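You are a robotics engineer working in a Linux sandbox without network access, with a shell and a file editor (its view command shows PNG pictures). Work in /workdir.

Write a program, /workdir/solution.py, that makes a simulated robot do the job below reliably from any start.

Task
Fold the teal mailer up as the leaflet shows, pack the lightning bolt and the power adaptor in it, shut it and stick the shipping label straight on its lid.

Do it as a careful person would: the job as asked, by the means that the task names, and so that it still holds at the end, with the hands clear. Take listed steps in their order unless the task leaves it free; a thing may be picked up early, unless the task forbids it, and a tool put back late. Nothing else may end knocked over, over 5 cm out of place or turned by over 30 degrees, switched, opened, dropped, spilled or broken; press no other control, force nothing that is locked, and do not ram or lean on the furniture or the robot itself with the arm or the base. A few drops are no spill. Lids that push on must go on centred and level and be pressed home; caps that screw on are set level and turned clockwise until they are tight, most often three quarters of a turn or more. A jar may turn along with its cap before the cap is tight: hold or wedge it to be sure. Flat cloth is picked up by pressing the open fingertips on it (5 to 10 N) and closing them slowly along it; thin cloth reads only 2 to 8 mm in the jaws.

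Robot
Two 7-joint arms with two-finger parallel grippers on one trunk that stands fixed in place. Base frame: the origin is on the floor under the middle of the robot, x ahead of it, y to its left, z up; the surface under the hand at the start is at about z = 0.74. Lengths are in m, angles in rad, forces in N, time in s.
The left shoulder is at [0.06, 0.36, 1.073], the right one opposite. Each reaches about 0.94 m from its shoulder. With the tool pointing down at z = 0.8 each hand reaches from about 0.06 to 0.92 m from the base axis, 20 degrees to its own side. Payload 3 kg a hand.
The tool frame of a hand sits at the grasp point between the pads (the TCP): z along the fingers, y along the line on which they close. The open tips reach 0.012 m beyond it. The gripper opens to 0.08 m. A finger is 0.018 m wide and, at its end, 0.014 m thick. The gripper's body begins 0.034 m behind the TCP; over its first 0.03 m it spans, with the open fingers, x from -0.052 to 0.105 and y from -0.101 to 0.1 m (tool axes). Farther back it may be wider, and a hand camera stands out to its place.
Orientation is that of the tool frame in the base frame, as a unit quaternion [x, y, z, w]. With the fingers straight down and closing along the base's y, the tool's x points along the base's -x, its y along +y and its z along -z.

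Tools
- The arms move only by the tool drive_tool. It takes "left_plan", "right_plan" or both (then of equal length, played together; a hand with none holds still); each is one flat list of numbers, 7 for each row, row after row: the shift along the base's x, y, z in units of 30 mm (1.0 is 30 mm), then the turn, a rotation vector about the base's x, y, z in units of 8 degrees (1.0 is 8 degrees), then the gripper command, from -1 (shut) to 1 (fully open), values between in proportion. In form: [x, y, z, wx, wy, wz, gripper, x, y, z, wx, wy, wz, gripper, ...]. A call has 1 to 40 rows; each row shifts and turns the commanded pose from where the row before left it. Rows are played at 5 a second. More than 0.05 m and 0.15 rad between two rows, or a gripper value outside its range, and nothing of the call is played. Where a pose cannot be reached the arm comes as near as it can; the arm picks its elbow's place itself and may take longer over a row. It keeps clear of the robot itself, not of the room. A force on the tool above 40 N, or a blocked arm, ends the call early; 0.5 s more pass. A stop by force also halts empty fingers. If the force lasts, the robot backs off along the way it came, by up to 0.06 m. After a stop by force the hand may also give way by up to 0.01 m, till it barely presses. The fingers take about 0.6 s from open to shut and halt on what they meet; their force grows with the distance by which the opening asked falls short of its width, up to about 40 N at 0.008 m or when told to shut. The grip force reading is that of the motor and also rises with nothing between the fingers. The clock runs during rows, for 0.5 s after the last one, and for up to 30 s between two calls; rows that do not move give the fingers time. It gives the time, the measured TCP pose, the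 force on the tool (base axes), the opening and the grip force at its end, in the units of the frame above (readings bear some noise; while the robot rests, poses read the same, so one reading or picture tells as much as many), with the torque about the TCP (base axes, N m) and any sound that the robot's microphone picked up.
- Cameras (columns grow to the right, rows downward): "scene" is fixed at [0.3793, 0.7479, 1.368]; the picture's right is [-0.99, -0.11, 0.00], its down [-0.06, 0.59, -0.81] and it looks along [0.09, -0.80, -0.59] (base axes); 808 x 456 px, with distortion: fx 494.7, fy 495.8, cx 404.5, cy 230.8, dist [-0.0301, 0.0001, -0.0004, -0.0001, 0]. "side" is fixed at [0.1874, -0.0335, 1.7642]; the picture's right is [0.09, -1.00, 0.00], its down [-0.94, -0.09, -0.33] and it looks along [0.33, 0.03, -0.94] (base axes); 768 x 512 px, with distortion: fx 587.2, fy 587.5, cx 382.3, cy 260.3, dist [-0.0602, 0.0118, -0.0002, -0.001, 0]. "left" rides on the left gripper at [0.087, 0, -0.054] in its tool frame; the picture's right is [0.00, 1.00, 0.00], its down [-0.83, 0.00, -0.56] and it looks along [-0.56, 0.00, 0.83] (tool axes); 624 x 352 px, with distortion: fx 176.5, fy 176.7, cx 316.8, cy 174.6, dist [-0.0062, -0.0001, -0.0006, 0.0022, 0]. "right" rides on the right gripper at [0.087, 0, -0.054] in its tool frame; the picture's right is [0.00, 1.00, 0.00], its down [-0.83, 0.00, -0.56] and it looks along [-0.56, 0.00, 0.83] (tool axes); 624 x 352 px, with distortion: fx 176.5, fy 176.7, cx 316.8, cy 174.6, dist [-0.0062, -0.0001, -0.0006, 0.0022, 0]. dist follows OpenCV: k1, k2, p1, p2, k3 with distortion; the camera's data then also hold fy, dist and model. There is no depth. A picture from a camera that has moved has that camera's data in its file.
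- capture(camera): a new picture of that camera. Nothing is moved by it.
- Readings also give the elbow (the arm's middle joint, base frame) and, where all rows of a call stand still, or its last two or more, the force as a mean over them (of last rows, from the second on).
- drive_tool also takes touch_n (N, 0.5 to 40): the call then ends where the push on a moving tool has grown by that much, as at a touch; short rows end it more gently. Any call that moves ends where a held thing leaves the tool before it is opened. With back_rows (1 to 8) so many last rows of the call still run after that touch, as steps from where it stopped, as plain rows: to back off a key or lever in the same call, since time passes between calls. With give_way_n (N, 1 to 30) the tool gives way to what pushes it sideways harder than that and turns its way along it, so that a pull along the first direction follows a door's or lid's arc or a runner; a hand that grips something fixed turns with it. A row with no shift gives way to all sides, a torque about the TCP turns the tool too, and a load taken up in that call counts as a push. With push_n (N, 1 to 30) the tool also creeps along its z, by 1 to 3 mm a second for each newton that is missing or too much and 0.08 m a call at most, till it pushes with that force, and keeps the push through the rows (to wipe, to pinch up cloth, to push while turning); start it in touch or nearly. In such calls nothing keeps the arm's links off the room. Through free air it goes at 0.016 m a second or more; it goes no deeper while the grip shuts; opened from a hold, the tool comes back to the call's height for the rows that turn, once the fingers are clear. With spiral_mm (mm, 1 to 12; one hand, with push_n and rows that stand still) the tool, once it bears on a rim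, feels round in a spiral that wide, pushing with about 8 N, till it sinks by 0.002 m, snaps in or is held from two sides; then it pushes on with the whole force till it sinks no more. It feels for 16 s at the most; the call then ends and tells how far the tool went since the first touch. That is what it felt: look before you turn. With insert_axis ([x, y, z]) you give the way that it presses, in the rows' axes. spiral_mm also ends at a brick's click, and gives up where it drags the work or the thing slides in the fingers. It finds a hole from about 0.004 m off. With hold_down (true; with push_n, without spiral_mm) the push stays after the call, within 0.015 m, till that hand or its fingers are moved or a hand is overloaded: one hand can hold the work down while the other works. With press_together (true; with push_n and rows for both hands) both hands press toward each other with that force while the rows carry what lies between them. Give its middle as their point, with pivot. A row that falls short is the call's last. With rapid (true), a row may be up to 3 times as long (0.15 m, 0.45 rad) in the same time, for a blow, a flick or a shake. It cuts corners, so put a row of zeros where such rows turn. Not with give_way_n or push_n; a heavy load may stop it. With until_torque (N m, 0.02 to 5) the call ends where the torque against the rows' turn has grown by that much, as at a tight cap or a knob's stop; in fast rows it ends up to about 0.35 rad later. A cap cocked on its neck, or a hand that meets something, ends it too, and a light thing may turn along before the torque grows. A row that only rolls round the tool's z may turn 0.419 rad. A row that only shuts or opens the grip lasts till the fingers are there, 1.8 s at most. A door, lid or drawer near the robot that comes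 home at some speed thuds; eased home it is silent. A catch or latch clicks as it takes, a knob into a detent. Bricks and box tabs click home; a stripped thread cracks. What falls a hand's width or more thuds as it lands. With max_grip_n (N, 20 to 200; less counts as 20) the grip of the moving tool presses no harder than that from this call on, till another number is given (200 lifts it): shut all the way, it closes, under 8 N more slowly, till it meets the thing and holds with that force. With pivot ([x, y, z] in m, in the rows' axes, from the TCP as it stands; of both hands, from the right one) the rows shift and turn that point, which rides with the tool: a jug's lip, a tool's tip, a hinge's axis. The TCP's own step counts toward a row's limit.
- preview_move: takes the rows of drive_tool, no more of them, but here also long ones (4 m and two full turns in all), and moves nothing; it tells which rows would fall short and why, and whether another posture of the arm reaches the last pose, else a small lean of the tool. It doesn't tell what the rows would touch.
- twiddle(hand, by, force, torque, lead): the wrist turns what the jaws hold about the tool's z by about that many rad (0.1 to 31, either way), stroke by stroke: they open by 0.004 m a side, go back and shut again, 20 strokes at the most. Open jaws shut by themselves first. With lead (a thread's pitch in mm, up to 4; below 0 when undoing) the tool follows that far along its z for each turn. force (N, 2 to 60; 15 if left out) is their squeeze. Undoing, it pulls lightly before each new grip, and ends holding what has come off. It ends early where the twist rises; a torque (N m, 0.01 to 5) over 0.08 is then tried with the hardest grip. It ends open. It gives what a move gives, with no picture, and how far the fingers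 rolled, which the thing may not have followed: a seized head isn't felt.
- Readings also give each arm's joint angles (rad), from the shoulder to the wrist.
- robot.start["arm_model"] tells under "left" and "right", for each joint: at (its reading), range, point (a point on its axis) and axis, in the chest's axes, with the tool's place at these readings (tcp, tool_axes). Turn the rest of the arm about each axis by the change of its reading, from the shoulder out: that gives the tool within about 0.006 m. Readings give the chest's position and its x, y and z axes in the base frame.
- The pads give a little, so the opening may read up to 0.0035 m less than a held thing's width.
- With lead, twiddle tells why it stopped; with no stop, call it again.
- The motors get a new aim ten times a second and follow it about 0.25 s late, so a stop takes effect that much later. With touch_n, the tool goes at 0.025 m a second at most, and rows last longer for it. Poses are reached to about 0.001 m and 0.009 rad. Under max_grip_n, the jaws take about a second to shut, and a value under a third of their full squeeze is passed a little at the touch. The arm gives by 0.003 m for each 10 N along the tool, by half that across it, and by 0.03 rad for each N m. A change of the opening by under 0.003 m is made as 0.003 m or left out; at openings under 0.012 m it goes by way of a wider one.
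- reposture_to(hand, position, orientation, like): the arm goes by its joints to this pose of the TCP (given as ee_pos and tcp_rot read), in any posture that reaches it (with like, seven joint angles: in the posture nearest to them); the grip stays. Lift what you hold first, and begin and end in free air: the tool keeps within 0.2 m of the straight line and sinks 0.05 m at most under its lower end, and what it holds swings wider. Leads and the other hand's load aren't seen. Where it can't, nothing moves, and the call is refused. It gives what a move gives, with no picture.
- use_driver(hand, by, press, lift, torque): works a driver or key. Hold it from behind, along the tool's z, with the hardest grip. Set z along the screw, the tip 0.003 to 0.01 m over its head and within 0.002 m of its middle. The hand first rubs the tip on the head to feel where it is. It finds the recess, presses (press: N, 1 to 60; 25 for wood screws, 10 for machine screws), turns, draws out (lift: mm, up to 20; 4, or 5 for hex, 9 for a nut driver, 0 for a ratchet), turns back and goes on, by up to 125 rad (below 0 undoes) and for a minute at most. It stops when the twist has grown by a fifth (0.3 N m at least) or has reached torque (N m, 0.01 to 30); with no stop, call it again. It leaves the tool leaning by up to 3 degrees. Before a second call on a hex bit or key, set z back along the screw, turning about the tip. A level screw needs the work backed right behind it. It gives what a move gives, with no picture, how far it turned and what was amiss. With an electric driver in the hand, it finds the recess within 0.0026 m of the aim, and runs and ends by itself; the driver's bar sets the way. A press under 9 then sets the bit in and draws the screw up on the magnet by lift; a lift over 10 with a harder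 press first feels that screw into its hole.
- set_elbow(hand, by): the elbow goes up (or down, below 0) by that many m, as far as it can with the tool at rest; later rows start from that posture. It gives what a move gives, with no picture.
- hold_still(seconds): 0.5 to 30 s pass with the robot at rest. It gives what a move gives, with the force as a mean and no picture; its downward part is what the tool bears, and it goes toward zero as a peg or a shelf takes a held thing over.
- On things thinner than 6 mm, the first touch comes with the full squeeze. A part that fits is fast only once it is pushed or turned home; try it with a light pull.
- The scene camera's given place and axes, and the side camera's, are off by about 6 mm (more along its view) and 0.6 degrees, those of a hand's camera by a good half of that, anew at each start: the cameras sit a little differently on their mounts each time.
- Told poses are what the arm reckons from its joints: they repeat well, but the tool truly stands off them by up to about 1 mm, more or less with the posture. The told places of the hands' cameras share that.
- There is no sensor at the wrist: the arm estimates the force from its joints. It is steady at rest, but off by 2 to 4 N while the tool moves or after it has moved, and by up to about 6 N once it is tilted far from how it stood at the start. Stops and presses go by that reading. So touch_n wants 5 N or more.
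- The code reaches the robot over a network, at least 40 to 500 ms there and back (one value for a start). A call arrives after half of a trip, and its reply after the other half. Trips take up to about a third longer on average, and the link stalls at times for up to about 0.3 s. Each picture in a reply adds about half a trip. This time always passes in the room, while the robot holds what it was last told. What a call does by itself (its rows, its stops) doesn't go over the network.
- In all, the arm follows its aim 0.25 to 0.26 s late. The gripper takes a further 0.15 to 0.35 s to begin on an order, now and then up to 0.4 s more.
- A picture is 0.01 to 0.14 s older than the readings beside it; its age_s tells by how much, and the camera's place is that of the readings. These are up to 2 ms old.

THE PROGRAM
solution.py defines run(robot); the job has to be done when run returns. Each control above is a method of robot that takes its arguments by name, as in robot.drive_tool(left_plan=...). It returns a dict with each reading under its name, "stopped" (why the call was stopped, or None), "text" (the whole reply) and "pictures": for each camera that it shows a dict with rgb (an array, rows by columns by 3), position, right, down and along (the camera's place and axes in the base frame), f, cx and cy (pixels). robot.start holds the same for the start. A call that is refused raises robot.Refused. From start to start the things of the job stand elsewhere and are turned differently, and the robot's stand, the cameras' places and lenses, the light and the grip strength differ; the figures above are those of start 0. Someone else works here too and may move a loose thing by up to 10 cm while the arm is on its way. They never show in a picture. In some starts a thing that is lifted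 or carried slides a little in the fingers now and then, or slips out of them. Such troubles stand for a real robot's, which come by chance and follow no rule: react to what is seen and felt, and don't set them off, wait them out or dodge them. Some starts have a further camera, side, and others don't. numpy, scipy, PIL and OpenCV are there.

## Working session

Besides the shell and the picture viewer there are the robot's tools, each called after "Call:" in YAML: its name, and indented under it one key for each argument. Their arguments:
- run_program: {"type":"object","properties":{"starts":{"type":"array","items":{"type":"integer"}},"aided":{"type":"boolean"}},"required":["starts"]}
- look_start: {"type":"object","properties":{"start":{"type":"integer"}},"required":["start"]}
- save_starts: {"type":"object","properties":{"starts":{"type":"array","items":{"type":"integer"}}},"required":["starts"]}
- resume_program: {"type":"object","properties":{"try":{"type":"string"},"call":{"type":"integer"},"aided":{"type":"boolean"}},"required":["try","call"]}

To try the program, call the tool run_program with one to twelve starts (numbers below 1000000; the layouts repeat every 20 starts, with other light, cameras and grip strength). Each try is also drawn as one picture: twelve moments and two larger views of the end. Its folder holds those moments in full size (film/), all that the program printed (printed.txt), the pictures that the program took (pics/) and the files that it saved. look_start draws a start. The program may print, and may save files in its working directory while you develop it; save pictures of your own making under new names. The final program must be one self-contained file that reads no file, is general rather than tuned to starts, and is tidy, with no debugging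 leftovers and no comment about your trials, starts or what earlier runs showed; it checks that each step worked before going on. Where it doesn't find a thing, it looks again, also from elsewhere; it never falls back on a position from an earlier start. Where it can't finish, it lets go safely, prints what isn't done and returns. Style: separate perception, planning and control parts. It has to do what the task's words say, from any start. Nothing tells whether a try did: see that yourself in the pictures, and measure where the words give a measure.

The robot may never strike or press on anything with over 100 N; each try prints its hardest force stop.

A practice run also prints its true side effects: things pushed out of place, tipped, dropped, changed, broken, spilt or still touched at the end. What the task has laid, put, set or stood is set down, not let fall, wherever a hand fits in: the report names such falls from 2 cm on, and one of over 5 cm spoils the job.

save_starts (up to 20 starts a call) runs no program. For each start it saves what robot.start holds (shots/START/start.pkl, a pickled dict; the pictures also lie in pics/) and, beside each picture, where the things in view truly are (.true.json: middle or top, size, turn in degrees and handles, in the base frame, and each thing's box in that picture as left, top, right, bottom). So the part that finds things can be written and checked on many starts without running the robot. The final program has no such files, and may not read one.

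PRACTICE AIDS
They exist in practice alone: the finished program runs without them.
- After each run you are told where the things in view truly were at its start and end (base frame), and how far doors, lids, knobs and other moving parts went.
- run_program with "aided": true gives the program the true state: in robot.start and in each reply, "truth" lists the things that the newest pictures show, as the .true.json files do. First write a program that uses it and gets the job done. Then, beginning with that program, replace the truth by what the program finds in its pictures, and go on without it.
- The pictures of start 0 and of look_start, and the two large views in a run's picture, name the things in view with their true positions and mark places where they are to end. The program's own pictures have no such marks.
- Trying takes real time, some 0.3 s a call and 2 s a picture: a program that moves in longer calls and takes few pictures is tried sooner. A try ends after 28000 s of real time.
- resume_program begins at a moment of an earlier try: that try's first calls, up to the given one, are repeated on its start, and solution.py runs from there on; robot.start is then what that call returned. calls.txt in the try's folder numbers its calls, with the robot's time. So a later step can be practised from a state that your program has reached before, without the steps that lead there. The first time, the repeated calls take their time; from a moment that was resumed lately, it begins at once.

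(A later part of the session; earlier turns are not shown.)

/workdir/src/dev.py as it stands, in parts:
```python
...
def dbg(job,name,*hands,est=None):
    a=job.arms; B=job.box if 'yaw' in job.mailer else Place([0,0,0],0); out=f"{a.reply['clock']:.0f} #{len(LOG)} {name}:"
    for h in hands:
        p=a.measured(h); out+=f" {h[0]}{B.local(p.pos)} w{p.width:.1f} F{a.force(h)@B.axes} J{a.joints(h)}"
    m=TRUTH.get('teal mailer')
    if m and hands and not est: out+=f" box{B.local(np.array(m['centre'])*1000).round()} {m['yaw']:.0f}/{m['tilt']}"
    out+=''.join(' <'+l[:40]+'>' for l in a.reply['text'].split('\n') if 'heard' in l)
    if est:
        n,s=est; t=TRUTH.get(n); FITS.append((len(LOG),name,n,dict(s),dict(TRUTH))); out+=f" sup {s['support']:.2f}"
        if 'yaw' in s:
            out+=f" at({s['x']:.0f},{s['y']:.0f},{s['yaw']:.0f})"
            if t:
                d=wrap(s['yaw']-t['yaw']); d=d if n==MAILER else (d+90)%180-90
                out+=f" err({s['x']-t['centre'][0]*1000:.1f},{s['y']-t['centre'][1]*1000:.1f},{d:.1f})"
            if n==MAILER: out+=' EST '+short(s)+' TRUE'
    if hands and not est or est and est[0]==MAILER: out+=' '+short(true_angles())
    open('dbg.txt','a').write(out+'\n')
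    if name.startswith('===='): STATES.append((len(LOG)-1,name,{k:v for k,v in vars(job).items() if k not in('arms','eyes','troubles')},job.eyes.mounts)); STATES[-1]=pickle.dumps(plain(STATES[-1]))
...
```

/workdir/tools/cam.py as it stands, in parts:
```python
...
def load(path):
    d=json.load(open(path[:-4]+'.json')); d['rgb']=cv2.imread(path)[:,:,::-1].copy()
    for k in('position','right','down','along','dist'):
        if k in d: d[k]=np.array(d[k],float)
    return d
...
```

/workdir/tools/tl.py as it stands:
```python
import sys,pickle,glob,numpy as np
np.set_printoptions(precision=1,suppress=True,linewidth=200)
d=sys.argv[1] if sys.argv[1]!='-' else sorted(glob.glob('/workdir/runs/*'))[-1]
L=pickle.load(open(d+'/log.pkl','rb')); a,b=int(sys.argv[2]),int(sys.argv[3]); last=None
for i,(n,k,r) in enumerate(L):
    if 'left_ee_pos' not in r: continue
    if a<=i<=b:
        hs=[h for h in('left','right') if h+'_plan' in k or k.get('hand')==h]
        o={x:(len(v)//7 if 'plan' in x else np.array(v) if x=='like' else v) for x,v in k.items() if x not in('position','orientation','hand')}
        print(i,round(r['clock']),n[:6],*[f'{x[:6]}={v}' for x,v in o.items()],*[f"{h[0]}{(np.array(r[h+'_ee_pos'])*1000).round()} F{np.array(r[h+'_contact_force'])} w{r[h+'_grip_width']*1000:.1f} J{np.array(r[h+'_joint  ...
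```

Call:
run_program:
  starts: [0,5,9,10,13,17]
  aided: true

```text
start 0: the program ran to its end; ended at 328 s after 159 calls; force stops 0; side effects: order box front is still touched; order box left side is still touched; order box left inner is still touched; order box left roll is still touched; picture: runs/073_start0/film.png
truly, at the start (base frame, m): teal mailer middle [0.535, 0.075, 0.741], turned 140.0 degrees; lightning bolt middle [0.68, 0.281, 0.748], turned 112.0 degrees; teal mailer inside top [0.533, 0.072, 0.743], turned 140.0 degrees; power adaptor middle [0.425, 0.298, 0.751], turned 123.0 degrees; shipping label middle [0.483, -0.34, 0.815], turned -65.0 degrees; teal mailer left lid wing middle [0.502, -0.126, 0.741], turned to 0.0 degrees (shut 90.0, open 0.0); label feeder middle [0.518, -0.324, 0.777], turned -65.0 degrees; teal mailer left back ear middle [0.567, -0.065, 0.741], turned to 0.0 degrees (shut 90.0, open 0.0); teal mailer lid middle [0.422, -0.058, 0.741], turned to -0.0 degrees (shut 90.0, open 0.0); teal mailer tuck flap middle [0.368, -0.121, 0.741], turned to -0.0 degrees (shut 90.0, open 0.0); teal mailer back wall middle [0.478, 0.008, 0.741], turned to -0.0 degrees (shut 90.0, open 0.0); teal mailer right front ear middle [0.504, 0.216, 0.741], turned to -0.0 degrees (shut 90.0, open 0.0); teal mailer left outer wall middle [0.63, -0.006, 0.741], turned to -0.0 degrees (shut 90.0, open 0.0); teal mailer left wall top middle [0.657, -0.029, 0.741], turned to 0.0 degrees (shut 90.0, open 0.0); teal mailer right wall top middle [0.414, 0.179, 0.741], turned to 0.0 degrees (shut 90.0, open 0.0); teal mailer left inner wall middle [0.683, -0.051, 0.741], turned to 0.0 degrees (shut 90.0, open 0.0)
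truly, at the end (base frame, m): teal mailer middle [0.477, 0.01, 0.742], turned -90.0 degrees; lightning bolt middle [0.659, 0.339, 0.748], turned 90.0 degrees; teal mailer inside top [0.481, 0.01, 0.743], turned -90.0 degrees; power adaptor middle [0.72, 0.262, 0.751], turned 45.0 degrees; shipping label middle [0.483, -0.34, 0.815], turned -65.0 degrees; teal mailer left inner wall middle [0.477, 0.096, 0.777], turned to 121.3 degrees (shut 90.0, open 0.0); teal mailer left outer wall middle [0.477, 0.103, 0.773], turned to 90.4 degrees (shut 90.0, open 0.0); teal mailer left wall top middle [0.477, 0.1, 0.806], turned to 55.3 degrees (shut 90.0, open 0.0); teal mailer left back ear middle [0.514, 0.1, 0.775], turned to 90.1 degrees (shut 90.0, open 0.0); teal mailer left front ear middle [0.443, 0.1, 0.774], turned to 89.9 degrees (shut 90.0, open 0.0); teal mailer right front ear middle [0.416, -0.105, 0.772], turned to -0.9 degrees (shut 90.0, open 0.0); teal mailer front wall middle [0.417, 0.01, 0.773], turned to 84.4 degrees (shut 90.0, open 0.0); teal mailer right outer wall middle [0.476, -0.115, 0.742], turned to 0.6 degrees (shut 90.0, open 0.0); teal mailer back wall middle [0.539, 0.01, 0.773], turned to 80.5 degrees (shut 90.0, open 0.0); teal mailer left lid wing middle [0.549, 0.115, 0.859], turned to 0.0 degrees (shut 90.0, open 0.0); teal mailer right wall top middle [0.476, -0.15, 0.742], turned to 1.2 degrees (shut 90.0, open 0.0)
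truly, parts that move: teal mailer left lid wing turns from 90 (shut) to 0 (open) degrees: 0 at the start, 0 to 0 on the way, 0 at the end; teal mailer left back ear turns from 90 (shut) to 0 (open) degrees: 0 at the start, -16.5 to 152.9 on the way, 90.1 at the end; teal mailer lid turns from 90 (shut) to 0 (open) degrees: -0 at the start, -0.2 to 5.2 on the way, 4.6 at the end; teal mailer tuck flap turns from 90 (shut) to 0 (open) degrees: -0 at the start, -0 to -0 on the way, 0 at the end; teal mailer back wall turns from 90 (shut) to 0 (open) degrees: -0 at the start, -0.3 to 143.8 on the way, 80.5 at the end; teal mailer right front ear turns from 90 (shut) to 0 (open) degrees: -0 at the start, -14.4 to -0 on the way, -0.9 at the end; teal mailer left outer wall turns from 90 (shut) to 0 (open) degrees: -0 at the start, -0.4 to 90.4 on the way, 90.4 at the end; teal mailer left wall top turns from 90 (shut) to 0 (open) degrees: 0 at the start, -0.3 to 55.6 on the way, 55.3 at the end
Trouble in raising the back wall: a hand fell short of its pose
Traceback (most recent call last):
  File "solution.py", line 1834, in run
    if not job.perform(step): print('NOT DONE',step.name); dbg(job,'NOT DONE '+step.name); break
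           ~~~~~~~~~~~^^^^^^
  File "solution.py", line 1775, in perform
    self.guarded(step.name, step.act)
    ~~~~~~~~~~~~^^^^^^^^^^^^^^^^^^^^^
  File "solution.py", line 1761, in guarded
    act()
    ~~~^^
  File "solution.py", line 1731, in <lambda>
    return Step(f"rolling the {name} side", lambda: self.make_side(number, *(getattr(self.sites, site) for site in sites)),
                                                    ~~~~~~~~~~~~~~^^^^^^^^^^^^^^^^^^^^^^^^^^^^^^^^^^^^^^^^^^^^^^^^^^^^^^^^
  File "solution.py", line 1473, in make_side
    self.roll_side(frame, fixed)
    ~~~~~~~~~~~~~~^^^^^^^^^^^^^^
  File "solution.py", line 1451, in roll_side
    dbg(self, width, worker)
    ~~~^^^^^^^^^^^^^^^^^^^^^
  File "solution.py", line 1807, in dbg
    if name.startswith('===='): STATES.append((len(LOG)-1,name,{k:v for k,v in vars(job).items() if k not in('arms','eyes','troubles')},job.eyes.mounts)); STATES[-1]=pickle.dumps(plain(STATES[-1]))
       ^^^^^^^^^^^^^^^
AttributeError: 'float' object has no attribute 'startswith'

start 5: the program ran to its end; ended at 270 s after 159 calls; force stops 0; side effects: order box front is still touched; picture: runs/073_start5/film.png
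truly, at the start (base frame, m): teal mailer middle [0.54, -0.007, 0.741], turned -116.0 degrees; lightning bolt middle [0.521, 0.299, 0.748], turned -13.0 degrees; teal mailer inside top [0.543, -0.009, 0.743], turned -116.0 degrees; power adaptor middle [0.666, 0.254, 0.751], turned -8.0 degrees; shipping label middle [0.763, -0.259, 0.815], turned -127.0 degrees; teal mailer left front ear middle [0.511, 0.134, 0.741], turned to -0.0 degrees (shut 90.0, open 0.0); teal mailer left inner wall middle [0.623, 0.168, 0.741], turned to 0.0 degrees (shut 90.0, open 0.0); teal mailer left wall top middle [0.609, 0.137, 0.741], turned to 0.0 degrees (shut 90.0, open 0.0); teal mailer right back ear middle [0.568, -0.148, 0.741], turned to 0.0 degrees (shut 90.0, open 0.0); teal mailer left outer wall middle [0.594, 0.106, 0.741], turned to -0.0 degrees (shut 90.0, open 0.0); teal mailer right lid wing middle [0.652, -0.177, 0.741], turned to 0.0 degrees (shut 90.0, open 0.0); teal mailer right inner wall middle [0.456, -0.182, 0.741], turned to 0.0 degrees (shut 90.0, open 0.0); teal mailer right wall top middle [0.471, -0.151, 0.741], turned to 0.0 degrees (shut 90.0, open 0.0); teal mailer right outer wall middle [0.486, -0.12, 0.741], turned to -0.0 degrees (shut 90.0, open 0.0); teal mailer front wall middle [0.46, 0.031, 0.741], turned to 0.0 degrees (shut 90.0, open 0.0); label feeder middle [0.794, -0.282, 0.777], turned -127.0 degrees
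truly, at the end (base frame, m): teal mailer middle [0.64, 0.193, 0.995], turned 0.0 degrees; lightning bolt middle [0.699, 0.34, 0.748], turned -1.0 degrees; teal mailer inside top [0.64, 0.196, 0.993], turned 0.0 degrees; power adaptor middle [0.666, 0.254, 0.751], turned -8.0 degrees; shipping label middle [0.763, -0.259, 0.815], turned -127.0 degrees; teal mailer left front ear middle [0.525, 0.16, 1.072], turned to 0.0 degrees (shut 90.0, open 0.0); teal mailer front wall middle [0.64, 0.16, 1.073], turned to 34.5 degrees (shut 90.0, open 0.0); teal mailer left outer wall middle [0.515, 0.192, 0.995], turned to -0.3 degrees (shut 90.0, open 0.0); teal mailer left wall top middle [0.48, 0.192, 0.995], turned to -0.0 degrees (shut 90.0, open 0.0); teal mailer left inner wall middle [0.446, 0.192, 0.995], turned to -0.0 degrees (shut 90.0, open 0.0); teal mailer right front ear middle [0.755, 0.16, 1.072], turned to 0.6 degrees (shut 90.0, open 0.0); teal mailer left back ear middle [0.525, 0.255, 0.946], turned to 0.0 degrees (shut 90.0, open 0.0); teal mailer back wall middle [0.64, 0.256, 0.946], turned to 50.1 degrees (shut 90.0, open 0.0); teal mailer right outer wall middle [0.765, 0.19, 0.994], turned to -4.8 degrees (shut 90.0, open 0.0); teal mailer left lid wing middle [0.535, 0.343, 0.941], turned to 0.0 degrees (shut 90.0, open 0.0); teal mailer right wall top middle [0.799, 0.189, 0.993], turned to 15.6 degrees (shut 90.0, open 0.0)
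truly, parts that move: teal mailer left front ear turns from 90 (shut) to 0 (open) degrees: -0 at the start, -0 to -0 on the way, 0 at the end; teal mailer left inner wall turns from 90 (shut) to 0 (open) degrees: 0 at the start, 0 to 0 on the way, -0 at the end; teal mailer left wall top turns from 90 (shut) to 0 (open) degrees: 0 at the start, 0 to 0 on the way, -0 at the end; teal mailer right back ear turns from 90 (shut) to 0 (open) degrees: 0 at the start, 0 to 0 on the way, 0 at the end; teal mailer left outer wall turns from 90 (shut) to 0 (open) degrees: -0 at the start, -0.3 to 0.4 on the way, -0.3 at the end; teal mailer right lid wing turns from 90 (shut) to 0 (open) degrees: 0 at the start, -0.3 to 0 on the way, -0.1 at the end; teal mailer right inner wall turns from 90 (shut) to 0 (open) degrees: 0 at the start, 0 to 20.3 on the way, 19.9 at the end; teal mailer right wall top turns from 90 (shut) to 0 (open) degrees: 0 at the start, 0 to 16 on the way, 15.6 at the end
Trouble in making room: stopped in row 5 (left hand): the held thing left the tool
Trouble in making room: the lightning bolt is not where it was
Trouble in looking: the teal mailer is nowhere to be seen
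Trouble in looking: the teal mailer is nowhere to be seen
NOT DONE raising the back wall

start 9: the program ran to its end; ended at 382 s after 175 calls; force stops 1, the hardest at 40 N; side effects: order box front is still touched; order box left side is still touched; order box left inner is still touched; picture: runs/073_start9/film.png
truly, at the start (base frame, m): teal mailer middle [0.474, 0.078, 0.741], turned -106.0 degrees; lightning bolt middle [0.694, 0.335, 0.748], turned -28.0 degrees; teal mailer inside top [0.478, 0.076, 0.743], turned -106.0 degrees; power adaptor middle [0.455, 0.388, 0.751], turned 0.0 degrees; shipping label middle [0.652, -0.192, 0.815], turned -104.0 degrees; teal mailer left inner wall middle [0.527, 0.264, 0.741], turned to 0.0 degrees (shut 90.0, open 0.0); label feeder middle [0.689, -0.201, 0.777], turned -104.0 degrees; teal mailer right back ear middle [0.526, -0.057, 0.741], turned to 0.0 degrees (shut 90.0, open 0.0); teal mailer right lid wing middle [0.613, -0.072, 0.741], turned to 0.0 degrees (shut 90.0, open 0.0); teal mailer left wall top middle [0.518, 0.231, 0.741], turned to 0.0 degrees (shut 90.0, open 0.0); teal mailer right inner wall middle [0.421, -0.109, 0.741], turned to 0.0 degrees (shut 90.0, open 0.0); teal mailer right wall top middle [0.43, -0.076, 0.741], turned to 0.0 degrees (shut 90.0, open 0.0); teal mailer right outer wall middle [0.44, -0.043, 0.741], turned to -0.0 degrees (shut 90.0, open 0.0); teal mailer left outer wall middle [0.508, 0.198, 0.741], turned to -0.0 degrees (shut 90.0, open 0.0); teal mailer left front ear middle [0.422, 0.212, 0.741], turned to -0.0 degrees (shut 90.0, open 0.0); teal mailer lid middle [0.642, 0.03, 0.741], turned to -0.0 degrees (shut 90.0,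 open 0.0)
truly, at the end (base frame, m): teal mailer middle [0.478, 0.039, 0.742], turned -91.0 degrees; lightning bolt middle [0.694, 0.335, 0.748], turned -28.0 degrees; teal mailer inside top [0.482, 0.039, 0.743], turned -91.0 degrees; power adaptor middle [0.66, 0.262, 0.751], turned -90.0 degrees; shipping label middle [0.652, -0.192, 0.815], turned -104.0 degrees; teal mailer left inner wall middle [0.48, 0.124, 0.777], turned to 121.4 degrees (shut 90.0, open 0.0); teal mailer left outer wall middle [0.48, 0.132, 0.773], turned to 90.4 degrees (shut 90.0, open 0.0); teal mailer left wall top middle [0.48, 0.129, 0.806], turned to 55.3 degrees (shut 90.0, open 0.0); teal mailer left front ear middle [0.446, 0.129, 0.774], turned to 90.0 degrees (shut 90.0, open 0.0); teal mailer left back ear middle [0.517, 0.128, 0.776], turned to 90.1 degrees (shut 90.0, open 0.0); teal mailer right front ear middle [0.416, -0.075, 0.772], turned to -0.8 degrees (shut 90.0, open 0.0); teal mailer front wall middle [0.419, 0.04, 0.773], turned to 84.6 degrees (shut 90.0, open 0.0); teal mailer right outer wall middle [0.476, -0.086, 0.742], turned to 0.7 degrees (shut 90.0, open 0.0); teal mailer left lid wing middle [0.553, 0.143, 0.859], turned to -0.1 degrees (shut 90.0, open 0.0); teal mailer back wall middle [0.54, 0.038, 0.773], turned to 80.0 degrees (shut 90.0, open 0.0); teal mailer right wall top middle [0.475, -0.121, 0.743], turned to 1.2 degrees (shut 90.0, open 0.0)
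truly, parts that move: teal mailer left inner wall turns from 90 (shut) to 0 (open) degrees: 0 at the start, 0 to 121.4 on the way, 121.4 at the end; teal mailer right back ear turns from 90 (shut) to 0 (open) degrees: 0 at the start, -14.1 to 0 on the way, -0.7 at the end; teal mailer right lid wing turns from 90 (shut) to 0 (open) degrees: 0 at the start, 0 to 0 on the way, 0 at the end; teal mailer left wall top turns from 90 (shut) to 0 (open) degrees: 0 at the start, -0.3 to 55.3 on the way, 55.3 at the end; teal mailer right inner wall turns from 90 (shut) to 0 (open) degrees: 0 at the start, 0 to 5.6 on the way, 5.6 at the end; teal mailer right wall top turns from 90 (shut) to 0 (open) degrees: 0 at the start, 0 to 8.4 on the way, 1.2 at the end; teal mailer right outer wall turns from 90 (shut) to 0 (open) degrees: -0 at the start, -0 to 2.4 on the way, 0.7 at the end; teal mailer left outer wall turns from 90 (shut) to 0 (open) degrees: -0 at the start, -0.1 to 90.4 on the way, 90.4 at the end
Trouble in making room: the power adaptor is not where it was
Trouble in raising the back wall: it found no way there; nothing moved
Trouble in raising the back wall: it found no way there; nothing moved
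Traceback (most recent call last):
  File "solution.py", line 1834, in run
    if not job.perform(step): print('NOT DONE',step.name); dbg(job,'NOT DONE '+step.name); break
           ~~~~~~~~~~~^^^^^^
  File "solution.py", line 1775, in perform
    self.guarded(step.name, step.act)
    ~~~~~~~~~~~~^^^^^^^^^^^^^^^^^^^^^
  File "solution.py", line 1761, in guarded
    act()
    ~~~^^
  File "solution.py", line 1731, in <lambda>
    return Step(f"rolling the {name} side", lambda: self.make_side(number, *(getattr(self.sites, site) for site in sites)),
                                                    ~~~~~~~~~~~~~~^^^^^^^^^^^^^^^^^^^^^^^^^^^^^^^^^^^^^^^^^^^^^^^^^^^^^^^^
  File "solution.py", line 1473, in make_side
    self.roll_side(frame, fixed)
    ~~~~~~~~~~~~~~^^^^^^^^^^^^^^
  File "solution.py", line 1451, in roll_side
    dbg(self, width, worker)
    ~~~^^^^^^^^^^^^^^^^^^^^^
  File "solution.py", line 1807, in dbg
    if name.startswith('===='): STATES.append((len(LOG)-1,name,{k:v for k,v in vars(job).items() if k not in('arms','eyes','troubles')},job.eyes.mounts)); STATES[-1]=pickle.dumps(plain(STATES[-1]))
       ^^^^^^^^^^^^^^^
AttributeError: 'float' object has no attribute 'startswith'

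start 10: the program ran to its end; ended at 290 s after 139 calls; force stops 0; side effects: order box front is still touched; order box left side is still touched; order box left inner is still touched; picture: runs/073_start10/film.png
truly, at the start (base frame, m): teal mailer middle [0.324, 0.005, 0.741], turned -91.0 degrees; lightning bolt middle [0.31, 0.346, 0.748], turned -87.0 degrees; teal mailer inside top [0.328, 0.005, 0.743], turned -91.0 degrees; power adaptor middle [0.51, 0.253, 0.751], turned -113.0 degrees; shipping label middle [0.478, -0.296, 0.815], turned -114.0 degrees; mailer leaflet middle [0.776, -0.063, 0.873], turned -89.0 degrees; teal mailer left inner wall middle [0.328, 0.2, 0.741], turned to 0.0 degrees (shut 90.0, open 0.0); teal mailer right lid wing middle [0.497, -0.103, 0.741], turned to 0.0 degrees (shut 90.0, open 0.0); teal mailer left lid wing middle [0.501, 0.107, 0.741], turned to 0.0 degrees (shut 90.0, open 0.0); teal mailer left back ear middle [0.413, 0.119, 0.741], turned to 0.0 degrees (shut 90.0, open 0.0); teal mailer tuck flap middle [0.581, 0.0, 0.741], turned to -0.0 degrees (shut 90.0, open 0.0); teal mailer left wall top middle [0.327, 0.165, 0.741], turned to 0.0 degrees (shut 90.0, open 0.0); teal mailer lid middle [0.498, 0.002, 0.741], turned to -0.0 degrees (shut 90.0, open 0.0); label feeder middle [0.512, -0.311, 0.777], turned -114.0 degrees; teal mailer left outer wall middle [0.327, 0.13, 0.741], turned to -0.0 degrees (shut 90.0, open 0.0); teal mailer right back ear middle [0.408, -0.111, 0.741], turned to 0.0 degrees (shut 90.0, open 0.0)
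truly, at the end (base frame, m): teal mailer middle [0.478, 0.019, 0.742], turned -90.0 degrees; lightning bolt middle [0.31, 0.346, 0.748], turned -87.0 degrees; teal mailer inside top [0.482, 0.019, 0.743], turned -90.0 degrees; power adaptor middle [0.661, 0.278, 0.751], turned -90.0 degrees; shipping label middle [0.478, -0.296, 0.815], turned -114.0 degrees; teal mailer left inner wall middle [0.479, 0.105, 0.777], turned to 121.0 degrees (shut 90.0, open 0.0); teal mailer left outer wall middle [0.479, 0.112, 0.773], turned to 90.4 degrees (shut 90.0, open 0.0); teal mailer left wall top middle [0.479, 0.108, 0.806], turned to 58.1 degrees (shut 90.0, open 0.0); teal mailer left front ear middle [0.445, 0.109, 0.774], turned to 89.9 degrees (shut 90.0, open 0.0); teal mailer left back ear middle [0.516, 0.108, 0.775], turned to 90.0 degrees (shut 90.0, open 0.0); teal mailer right front ear middle [0.417, -0.096, 0.772], turned to -3.5 degrees (shut 90.0, open 0.0); teal mailer front wall middle [0.419, 0.019, 0.773], turned to 84.3 degrees (shut 90.0, open 0.0); teal mailer right outer wall middle [0.477, -0.106, 0.742], turned to 0.6 degrees (shut 90.0, open 0.0); teal mailer back wall middle [0.54, 0.018, 0.773], turned to 80.5 degrees (shut 90.0, open 0.0); teal mailer left lid wing middle [0.552, 0.123, 0.859], turned to -0.3 degrees (shut 90.0, open 0.0); teal mailer right wall top middle [0.477, -0.141, 0.743], turned to 1.2 degrees (shut 90.0, open 0.0)
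truly, parts that move: teal mailer left inner wall turns from 90 (shut) to 0 (open) degrees: 0 at the start, -0.1 to 121 on the way, 121 at the end; teal mailer right lid wing turns from 90 (shut) to 0 (open) degrees: 0 at the start, 0 to 0 on the way, 0 at the end; teal mailer left lid wing turns from 90 (shut) to 0 (open) degrees: 0 at the start, -0.3 to 0 on the way, -0.3 at the end; teal mailer left back ear turns from 90 (shut) to 0 (open) degrees: 0 at the start, -15.8 to 151.7 on the way, 90 at the end; teal mailer tuck flap turns from 90 (shut) to 0 (open) degrees: -0 at the start, -0 to -0 on the way, 0 at the end; teal mailer left wall top turns from 90 (shut) to 0 (open) degrees: 0 at the start, -0.3 to 58.1 on the way, 58.1 at the end; teal mailer lid turns from 90 (shut) to 0 (open) degrees: -0 at the start, -0.2 to 4.3 on the way, 3.6 at the end; teal mailer left outer wall turns from 90 (shut) to 0 (open) degrees: -0 at the start, -0.5 to 90.4 on the way, 90.4 at the end
Traceback (most recent call last):
  File "solution.py", line 1834, in run
    if not job.perform(step): print('NOT DONE',step.name); dbg(job,'NOT DONE '+step.name); break
           ~~~~~~~~~~~^^^^^^
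  File "solution.py", line 1775, in perform
    self.guarded(step.name, step.act)
    ~~~~~~~~~~~~^^^^^^^^^^^^^^^^^^^^^
  File "solution.py", line 1761, in guarded
    act()
    ~~~^^
  File "solution.py", line 1731, in <lambda>
    return Step(f"rolling the {name} side", lambda: self.make_side(number, *(getattr(self.sites, site) for site in sites)),
                                                    ~~~~~~~~~~~~~~^^^^^^^^^^^^^^^^^^^^^^^^^^^^^^^^^^^^^^^^^^^^^^^^^^^^^^^^
  File "solution.py", line 1473, in make_side
    self.roll_side(frame, fixed)
    ~~~~~~~~~~~~~~^^^^^^^^^^^^^^
  File "solution.py", line 1451, in roll_side
    dbg(self, width, worker)
    ~~~^^^^^^^^^^^^^^^^^^^^^
  File "solution.py", line 1807, in dbg
    if name.startswith('===='): STATES.append((len(LOG)-1,name,{k:v for k,v in vars(job).items() if k not in('arms','eyes','troubles')},job.eyes.mounts)); STATES[-1]=pickle.dumps(plain(STATES[-1]))
       ^^^^^^^^^^^^^^^
AttributeError: 'float' object has no attribute 'startswith'

start 13: the program ran to its end; ended at 82 s after 54 calls; force stops 0; side effects: none; picture: runs/073_start13/film.png
truly, at the start (base frame, m): teal mailer middle [0.335, -0.046, 0.741], turned -76.0 degrees; lightning bolt middle [0.588, 0.245, 0.748], turned 178.0 degrees; teal mailer inside top [0.339, -0.045, 0.743], turned -76.0 degrees; power adaptor middle [0.417, 0.265, 0.751], turned 141.0 degrees; shipping label middle [0.457, -0.395, 0.815], turned -69.0 degrees; label feeder middle [0.492, -0.381, 0.777], turned -69.0 degrees; teal mailer left lid wing middle [0.48, 0.097, 0.741], turned to 0.0 degrees (shut 90.0, open 0.0); pink neon reel middle [0.775, 0.33, 0.758], turned 12.0 degrees; teal mailer right lid wing middle [0.529, -0.108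, 0.741], turned to 0.0 degrees (shut 90.0, open 0.0); teal mailer right back ear middle [0.446, -0.138, 0.741], turned to 0.0 degrees (shut 90.0, open 0.0); teal mailer right inner wall middle [0.38, -0.235, 0.741], turned to 0.0 degrees (shut 90.0, open 0.0); teal mailer tuck flap middle [0.585, 0.014, 0.741], turned to -0.0 degrees (shut 90.0, open 0.0); teal mailer right wall top middle [0.372, -0.202, 0.741], turned to 0.0 degrees (shut 90.0, open 0.0); teal mailer left back ear middle [0.392, 0.086, 0.741], turned to 0.0 degrees (shut 90.0, open 0.0); teal mailer right outer wall middle [0.364, -0.168, 0.741], turned to -0.0 degrees (shut 90.0, open 0.0); teal mailer lid middle [0.505, -0.005, 0.741], turned to -0.0 degrees (shut 90.0, open 0.0)
truly, at the end (base frame, m): teal mailer middle [0.335, -0.046, 0.741], turned -76.0 degrees; lightning bolt middle [0.588, 0.245, 0.748], turned 178.0 degrees; teal mailer inside top [0.339, -0.045, 0.743], turned -76.0 degrees; power adaptor middle [0.417, 0.265, 0.751], turned 141.0 degrees; shipping label middle [0.457, -0.395, 0.815], turned -69.0 degrees; teal mailer right inner wall middle [0.38, -0.235, 0.741], turned to 0.0 degrees (shut 90.0, open 0.0); teal mailer left inner wall middle [0.289, 0.142, 0.741], turned to 0.0 degrees (shut 90.0, open 0.0); teal mailer left wall top middle [0.297, 0.109, 0.741], turned to 0.0 degrees (shut 90.0, open 0.0); teal mailer right wall top middle [0.372, -0.202, 0.741], turned to 0.0 degrees (shut 90.0, open 0.0); teal mailer left outer wall middle [0.306, 0.075, 0.741], turned to -0.0 degrees (shut 90.0, open 0.0); teal mailer right outer wall middle [0.364, -0.168, 0.741], turned to -0.0 degrees (shut 90.0, open 0.0); teal mailer left back ear middle [0.392, 0.086,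 0.741], turned to 0.0 degrees (shut 90.0, open 0.0); teal mailer right front ear middle [0.278, -0.178, 0.741], turned to -0.0 degrees (shut 90.0, open 0.0); teal mailer left front ear middle [0.224, 0.045, 0.741], turned to -0.0 degrees (shut 90.0, open 0.0); teal mailer right back ear middle [0.446, -0.138, 0.741], turned to 0.0 degrees (shut 90.0, open 0.0); teal mailer left lid wing middle [0.48, 0.097, 0.741], turned to 0.0 degrees (shut 90.0, open 0.0)
truly, parts that move: teal mailer left lid wing turns from 90 (shut) to 0 (open) degrees: 0 at the start, 0 to 0 on the way, 0 at the end; teal mailer right lid wing turns from 90 (shut) to 0 (open) degrees: 0 at the start, 0 to 0 on the way, 0 at the end; teal mailer right back ear turns from 90 (shut) to 0 (open) degrees: 0 at the start, 0 to 0 on the way, 0 at the end; teal mailer right inner wall turns from 90 (shut) to 0 (open) degrees: 0 at the start, 0 to 0 on the way, 0 at the end; teal mailer tuck flap turns from 90 (shut) to 0 (open) degrees: -0 at the start, -0 to -0 on the way, -0 at the end; teal mailer right wall top turns from 90 (shut) to 0 (open) degrees: 0 at the start, 0 to 0 on the way, 0 at the end; teal mailer left back ear turns from 90 (shut) to 0 (open) degrees: 0 at the start, 0 to 0 on the way, 0 at the end; teal mailer right outer wall turns from 90 (shut) to 0 (open) degrees: -0 at the start, -0 to -0 on the way, -0 at the end
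Trouble in making room: there is no room for the lightning bolt
Trouble in making room: there is no room for the lightning bolt
Trouble in making room: there is no room for the lightning bolt
Trouble in making room: there is no room for the lightning bolt
Trouble in making room: there is no room for the lightning bolt
NOT DONE making room

start 17: the program ran to its end; ended at 249 s after 132 calls; force stops 0; side effects: none; picture: runs/073_start17/film.png
truly, at the start (base frame, m): teal mailer middle [0.439, 0.071, 0.741], turned -49.0 degrees; lightning bolt middle [0.438, 0.399, 0.748], turned -108.0 degrees; teal mailer inside top [0.442, 0.074, 0.743], turned -49.0 degrees; power adaptor middle [0.325, 0.44, 0.751], turned 154.0 degrees; shipping label middle [0.464, -0.241, 0.815], turned -62.0 degrees; teal mailer left lid wing middle [0.502, 0.265, 0.741], turned to 0.0 degrees (shut 90.0, open 0.0); teal mailer tuck flap middle [0.634, 0.24, 0.741], turned to -0.0 degrees (shut 90.0, open 0.0); label feeder middle [0.497, -0.224, 0.777], turned -62.0 degrees; teal mailer left back ear middle [0.429, 0.215, 0.741], turned to 0.0 degrees (shut 90.0, open 0.0); teal mailer right inner wall middle [0.566, -0.075, 0.741], turned to 0.0 degrees (shut 90.0, open 0.0); teal mailer lid middle [0.571, 0.186, 0.741], turned to -0.0 degrees (shut 90.0, open 0.0); teal mailer right wall top middle [0.544, -0.05, 0.741], turned to 0.0 degrees (shut 90.0, open 0.0); teal mailer right outer wall middle [0.521, -0.023, 0.741], turned to -0.0 degrees (shut 90.0, open 0.0); teal mailer right back ear middle [0.58, 0.041, 0.741], turned to 0.0 degrees (shut 90.0, open 0.0); teal mailer right front ear middle [0.449, -0.072, 0.741], turned to -0.0 degrees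 (shut 90.0, open 0.0); teal mailer back wall middle [0.506, 0.129, 0.741], turned to -0.0 degrees (shut 90.0, open 0.0)
truly, at the end (base frame, m): teal mailer middle [0.439, 0.071, 0.741], turned -49.0 degrees; lightning bolt middle [0.702, 0.361, 0.748], turned -135.0 degrees; teal mailer inside top [0.442, 0.074, 0.743], turned -49.0 degrees; power adaptor middle [0.325, 0.44, 0.751], turned 154.0 degrees; shipping label middle [0.464, -0.241, 0.815], turned -62.0 degrees; label feeder middle [0.497, -0.224, 0.777], turned -62.0 degrees; teal mailer left back ear middle [0.429, 0.215, 0.741], turned to 0.0 degrees (shut 90.0, open 0.0); teal mailer right front ear middle [0.449, -0.072, 0.741], turned to -0.0 degrees (shut 90.0, open 0.0); teal mailer left lid wing middle [0.502, 0.265, 0.741], turned to 0.0 degrees (shut 90.0, open 0.0); teal mailer right outer wall middle [0.521, -0.023, 0.741], turned to -0.0 degrees (shut 90.0, open 0.0); teal mailer left outer wall middle [0.357, 0.166, 0.741], turned to -0.0 degrees (shut 90.0, open 0.0); teal mailer right wall top middle [0.544, -0.05, 0.741], turned to 0.0 degrees (shut 90.0, open 0.0); teal mailer left wall top middle [0.334, 0.192, 0.741], turned to 0.0 degrees (shut 90.0, open 0.0); teal mailer right inner wall middle [0.566, -0.075, 0.741], turned to 0.0 degrees (shut 90.0, open 0.0); teal mailer left inner wall middle [0.312, 0.218, 0.741], turned to 0.0 degrees (shut 90.0, open 0.0); teal mailer back wall middle [0.506, 0.129, 0.741], turned to -0.0 degrees (shut 90.0, open 0.0)
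truly, parts that move: teal mailer left lid wing turns from 90 (shut) to 0 (open) degrees: 0 at the start, 0 to 0 on the way, 0 at the end; teal mailer tuck flap turns from 90 (shut) to 0 (open) degrees: -0 at the start, -0 to -0 on the way, -0 at the end; teal mailer left back ear turns from 90 (shut) to 0 (open) degrees: 0 at the start, 0 to 0 on the way, 0 at the end; teal mailer right inner wall turns from 90 (shut) to 0 (open) degrees: 0 at the start, 0 to 0 on the way, 0 at the end; teal mailer lid turns from 90 (shut) to 0 (open) degrees: -0 at the start, -0 to -0 on the way, -0 at the end; teal mailer right wall top turns from 90 (shut) to 0 (open) degrees: 0 at the start, 0 to 0 on the way, 0 at the end; teal mailer right outer wall turns from 90 (shut) to 0 (open) degrees: -0 at the start, -0 to -0 on the way, -0 at the end; teal mailer right back ear turns from 90 (shut) to 0 (open) degrees: 0 at the start, 0 to 0 on the way, 0 at the end
Trouble in making room: the power adaptor is not where it was
Trouble in making room: the power adaptor is not where it was
Trouble in making room: the power adaptor is not where it was
Trouble in making room: the power adaptor is not where it was
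Trouble in making room: the power adaptor is not where it was
NOT DONE making room
```

```bash
cd /workdir; ls -d runs/073*; grep -c . runs/073*/dbg.txt
```

```text
runs/073_start0
runs/073_start10
runs/073_start13
runs/073_start17
runs/073_start5
runs/073_start9
runs/073_start0/dbg.txt:73
runs/073_start10/dbg.txt:68
runs/073_start13/dbg.txt:29
runs/073_start17/dbg.txt:50
runs/073_start5/dbg.txt:57
runs/073_start9/dbg.txt:84
```

```bash
cd /workdir; sed -i 's/    a=job.arms; B=/    name=str(name); a=job.arms; B=/' src/dev.py; cat > p.sh <<'E'
#!/bin/bash
# usage: p.sh run [from-regex] [to-regex] [width]
cd /workdir; d=$(ls -d runs/${1:-*} | tail -1); sed -n "/${2:-.}/,/${3:-zzzz}/p" $d/dbg.txt | sed -e "${J:-s/ J\[[^]]*\]//g}" -e 's/ EST  TRUE $//' -e 's/  */ /g' -e 's/(the readings are from after the stop)//' | cut -c1-${4:-170}
E
./p.sh 073_start5 'making room 0'; echo; ./p.sh 073_start17 'calib' 'room 2'
```

```text
17 #15 ==== making room 0:
24 #19 find lightning bolt 0: sup 0.59 at(521,298,-193) err(0.3,-1.5,0.1)
24 #19 lightning bolt to [700. 340. 740.] 0.0:
35 #24 hover 110: sup 0.86 at(524,297,-11) err(2.6,-2.3,2.2)
37 #27 hover 40: sup 0.64 at(523,297,-11) err(1.6,-2.1,1.8)
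42 #29 gripped: l[-265.3 -146.6 18.3] w39.9 F[-0.1 -0.4 0.6] box[-1. 0. 1.] -116/0 
43 #30 TROUBLE stopped in row 5 (left hand): the held thing left the tool: l[-265.8 -146.5 142.3] w30.0 F[ 0.3 -1.2 -0.1] r[264.6 -39. 349.8] w0.0 F[ 0. -0.3 0.4] box[-1.
50 #36 look: sup 1.00 at(539,-8,-115) err(-0.7,-1.1,0.6)
50 #36 ==== making room 1:
55 #40 find lightning bolt 0: sup 0.63 at(542,300,-16) err(0.6,-0.4,0.2)
55 #40 lightning bolt to [700. 340. 740.] 0.0:
66 #45 hover 110: sup 0.93 at(544,297,-14) err(2.9,-2.5,1.6)
68 #48 hover 40: sup 0.19 at(612,328,-15) err(27.8,-17.0,1.4)
68 #48 TROUBLE the lightning bolt is not where it was: l[-276.6 -129.3 53. ] w70.2 F[-0.2 -0.7 0.3] r[265. -40.5 349.8] w0.0 F[-0.5 0.3 0.8] box[-1. 0. 1.] -116/0 
77 #54 look: sup 0.99 at(539,-8,-115) err(-0.7,-1.1,0.6)
77 #54 ==== making room 2:
82 #58 find lightning bolt 0: sup 0.68 at(584,343,-12) err(-0.1,-1.6,3.8)
82 #58 lightning bolt to [700. 340. 740.] 0.0:
97 #64 hover 110: sup 0.87 at(587,342,-14) err(3.2,-2.8,2.2)
100 #67 hover 40: sup 0.64 at(586,343,-14) err(2.2,-2.5,1.8)
105 #69 gripped: l[-336.5 -109.3 18.5] w40.0 F[ 0.8 -1.3 -0.4] box[-1. 0. 1.] -116/0 
110 #73 low: l[-382.8 -4.3 19. ] w40.0 F[-1. -0.8 0.6] box[-1. 0. 1.] -116/0 
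124 #80 look: sup 1.00 at(539,-8,-115) err(-0.6,-1.0,0.6)
124 #80 ==== raising the front wall 0:
131 #85 confirm: sup 0.91 at(539,-9,-115) err(-0.9,-1.8,0.6)
142 #90 in: l[ -28. -128.3 12.5] w0.0 F[ -2.5 -10.9 1.2] r[-1.5 19.5 17.3] w40.2 F[ 3.8 3. 18.9] box[-1. 0. 1.] -116/0 
144 #91 top: l[ -27.2 -104.7 59.7] w0.0 F[ 0.2 -1.1 -1. ] r[-1.8 19.9 17.3] w40.2 F[ 3.8 3.8 18.9] box[-1. 0. 1.] -116/0 f=10
150 #93 in: l[ -28. -127.2 12.5] w0.0 F[ -1.8 -11.5 0.8] r[-2.3 19.8 17.4] w40.2 F[ 4.5 3.8 19.1] box[-2. -0. 1.] -116/0 f=10
153 #94 top: l[ -27.7 -104.9 58.7] w0.0 F[-0.2 -6.6 -2.1] r[-2.6 19.9 17.4] w40.2 F[ 3.9 3.6 19.4] box[-2. -0. 1.] -116/0 f=52
162 #97 over: l[-28. -49.6 61.6] w0.0 F[ 0.2 -2.5 1.2] r[-2.7 19.9 17.4] w40.4 F[ 1.8 4.7 18.9] box[-3. 1. 1.] -116/0 f=112
169 #103 look: sup 0.99 at(540,-7,-116) err(0.1,-0.9,0.2) EST f=62 TRUE f=62
169 #103 ==== raising the back wall 0:
169 #103 carry left (60, 0) [-1.1 1.3 1.9 2.6 -1.6 1.3 -0.5]:
181 #111 confirm: sup 0.86 at(540,-7,-115) err(-0.1,-1.5,0.6) EST f=62 TRUE f=62
191 #114 carried: l[ -3.1 -195.1 314. ] w2.4 F[ 1.2 -0.1 -3.1] box[ 13. -93. 261.] -90/16 f=35
196 #117 hanging [ 2. 0.3 -0.5] [-89.8 -15.6 -0.1 -0.3] 0.91: r[155.8 182.1 308.4] w80.0 F[ 1.8 -0.7 1.5] sup 0.91 at(452,20,-90) err(1.0,-1.7,0.2) EST f=34 TRUE f=35
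210 #121 125: l[ -3.2 -196. 313.8] w2.4 F[ 2. -2.8 -1.7] r[115.4 -32.1 375.2] w2.5 F[3.6 2.7 1.9] box[ 14. -95. 261.] -90/16 f=36 l=5
226 #127 laid: l[-60.2 -63.7 221.8] w30.4 F[ 0. 0.1 -2.6] r[479.7 -53.1 339.9] w0.0 F[-1.9 -0.3 1. ] box[ -0. -74. 133.] -90/79 b=57 f=52 l=4
234 #132 look: sup 0.05 at(499,85,-104) err(-7.6,-21.3,-14.3) EST b=78 f=168 TRUE b=50 f=34 l=3 ri=20 ro=-4 rt=16
240 #136 find teal mailer 0: sup 0.05 at(530,478,22) err(80.4,215.4,22.4) EST f=62 TRUE b=50 f=34 l=3 ri=20 ro=-5 rt=16
244 #140 find teal mailer 1: sup 0.08 at(628,637,136) err(48.3,203.5,135.8) EST f=62 TRUE b=50 f=34 l=3 ri=20 ro=-5 rt=16
248 #144 find teal mailer 2: sup 0.06 at(823,477,30) err(181.7,284.2,30.2) EST f=62 TRUE b=50 f=34 l=3 ri=20 ro=-5 rt=16
248 #144 TROUBLE the teal mailer is nowhere to be seen: l[-150.9 106.6 349.2] w2.5 F[-1. -0.4 -0.5] r[168.8 105.8 349.9] w0.0 F[-0.4 0.9 2. ] box[-183. 166. 255.] 0/56 b=
254 #148 look: sup 0.03 at(487,104,-115) err(-18.6,0.2,-25.3) EST b=79 f=155 TRUE b=50 f=34 l=3 ri=20 ro=-5 rt=16
260 #152 find teal mailer 0: sup 0.05 at(530,480,24) err(80.0,218.9,23.8) EST f=62 TRUE b=50 f=34 l=3 ri=20 ro=-5 rt=16
264 #156 find teal mailer 1: sup 0.08 at(631,644,137) err(51.4,210.6,136.7) EST f=62 TRUE b=50 f=34 l=3 ri=20 ro=-5 rt=16
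268 #160 find teal mailer 2: sup 0.07 at(818,485,29) err(177.7,292.3,29.1) EST f=62 TRUE b=50 f=34 l=3 ri=20 ro=-5 rt=16
268 #160 TROUBLE the teal mailer is nowhere to be seen: l[-149.3 104.7 349.8] w2.5 F[ 1.5 -0.4 -0.9] r[169.5 105.6 349.5] w0.0 F[-2. -0.6 0.7] box[-183. 165. 255.] 0/55 b
268 #160 NOT DONE raising the back wall:
268 #160 end: l[-149.3 104.7 349.8] w2.5 F[ 1.5 -0.4 -0.9] r[169.5 105.6 349.5] w0.0 F[-2. -0.6 0.7] box[-183. 165. 255.] 0/55 b=50 f=34 l=3 ri=20 ro=-5 rt=16

18 #15 calibrated {'right': array([ 1.6, -2.3, 0.1, 0. , 0.1, 0. ]), 'left': array([ 0.1, 0.7, -0.4, -0. , -0.2, 0. ])}: sup 0.95 at(440,72,-49) err(0.6,0.9,-0.2)
18 #15 find lightning bolt 0: sup 0.75 at(438,399,-108) err(0.4,-0.0,0.4)
18 #15 find power adaptor 0: sup 1.00 at(327,438,-26) err(1.6,-1.7,0.3)
18 #15 find shipping label 0: sup 1.00 at(465,-241,-63) err(0.7,0.2,-1.1)
18 #15 edge 256.0 sites [array([471., 100.]), array([475., 100.]), array([475., 260.]), array([475., 10.])]:
18 #15 ==== making room 0:
27 #19 find lightning bolt 0: sup 0.70 at(439,399,-108) err(0.7,0.4,0.3)
27 #19 lightning bolt to [700. 360. 740.] 45.0:
36 #24 hover 110: sup 0.75 at(438,398,-107) err(-0.2,-0.9,1.2)
38 #27 hover 40: sup 0.65 at(438,399,-108) err(0.1,-0.3,0.3)
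44 #29 gripped: l[-249. 213.1 18.2] w40.3 F[-0.2 0.3 0.1] box[ 0. -1. 1.] -49/0 
50 #33 low: l[-47.6 387.3 18.7] w40.3 F[-0.7 -0.5 0.8] box[ 0. -1. 1.] -49/0 
58 #39 find power adaptor 0: sup 1.00 at(327,438,-26) err(1.8,-1.8,-0.2)
58 #39 power adaptor to [680. 440. 740.] 45.0:
68 #44 hover 110: sup 0.72 at(327,440,-26) err(1.8,0.5,0.4)
72 #47 hover 40: sup 0.49 at(327,440,-24) err(2.0,0.3,2.2)
72 #47 TROUBLE the power adaptor is not where it was: l[-347.7 162.8 53.3] w70.3 F[-0.6 -0.3 0.2] r[ 196.1 -233.9 349.6] w0.0 F[0. 0.6 0.1] box[ 0. -1. 1.] -49/0 
86 #54 look: sup 1.00 at(439,72,-49) err(0.5,1.1,-0.1)
86 #54 ==== making room 1:
91 #58 find power adaptor 0: sup 1.00 at(327,438,-26) err(1.5,-2.0,-0.3)
91 #58 power adaptor to [680. 440. 740.] 45.0:
101 #63 hover 110: sup 0.77 at(326,440,-26) err(1.5,0.4,0.1)
106 #66 hover 40: sup 0.47 at(327,440,-24) err(2.0,-0.0,2.1)
106 #66 TROUBLE the power adaptor is not where it was: l[-347.8 161.3 52.5] w69.9 F[-0.7 1.2 -0.3] r[ 196.3 -235.3 349.9] w0.0 F[-0.4 -0.3 -0.8] box[ 1. -1. 1.] -49/0 
120 #73 look: sup 0.99 at(439,72,-49) err(0.4,1.1,-0.2)
120 #73 ==== making room 2:
```

```bash
cd /workdir; python3 tools/tl.py runs/073_start5 121 129 | sed 's/ J\[[^]]*\]//g'; python3 tools/tl.py runs/073_start5 28 31 | sed 's/ J\[[^]]*\]//g'; ls runs/073_start5/film; python3 - <<'E'
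import pickle
L=pickle.load(open('/workdir/runs/073_start5/log.pkl','rb'))
for i in (29,124,125,126): print(i,[l for l in L[i][2]['text'].split('\n') if not l.startswith(('left_','right_','chest','clock'))])
E
```

```text
121 213 drive_ right_=12 r[ 595.  -96. 1089.] F[-0.8 -2.3  0.3] w2.5 
122 215 drive_ right_=2 r[ 595.  -96. 1089.] F[-1.1 -1.5  0.5] w50.4 
123 219 drive_ right_=18 r[ 421. -470. 1080.] F[1.2 0.8 1.4] w0.0 
124 223 drive_ left_p=17 l[401.  71. 788.] F[-1.5 -0.8 -0.9] w2.4 
125 225 drive_ left_p=2 l[401.  70. 788.] F[-1.  -1.1 -0.9] w30.4 
126 226 drive_ left_p=5 l[411.  70. 962.] F[ 0.1  0.  -2.6] w30.4 
127 228 drive_ left_p=5 right_=5 l[ 475.  196. 1070.] F[ 0.7  0.  -1.8] w2.5 r[ 422. -470. 1080.] F[1.2 0.8 2. ] w0.0 
128 234 repost like=[-1.3  1.4  1.9  2.4 -1.   1.3 -0.5] r[ 475. -175. 1070.] F[ 0.7 -0.9  2.9] w0.0 
129 235 hold_s second=0.5 
28 42 drive_ left_p=2 l[520. 295. 758.] F[-0.3  0.2  0.6] w39.9 
29 43 drive_ left_p=5 l[521. 295. 882.] F[-1.2  0.2 -0.1] w30.0 stopped in row 5 (left hand): the held thing left the tool; the commanded pose is now the 
30 45 drive_ left_p=4 l[521. 296. 884.] F[-1.2 -1.  -0.3] w42.0 
31 46 drive_ left_p=5 l[510. 293. 984.] F[-2.2 -1.5 -0.2] w42.0 
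00_0s.png
01_25s.png
02_42s.png
03_56s.png
04_77s.png
05_98s.png
06_117s.png
07_141s.png
08_169s.png
09_191s.png
10_234s.png
11_270s.png
29 ["left joints allow a turn about the tool's z of: [4.887, -1.396]", 'stopped in row 5 (left hand): the held thing left the tool; the commanded pose is now the measured one']
124 ["left joints allow a turn about the tool's z of: [4.189, -1.92]"]
125 ["left joints allow a turn about the tool's z of: [4.189, -1.92]"]
126 ["left joints allow a turn about the tool's z of: [3.665, -2.618]"]
```

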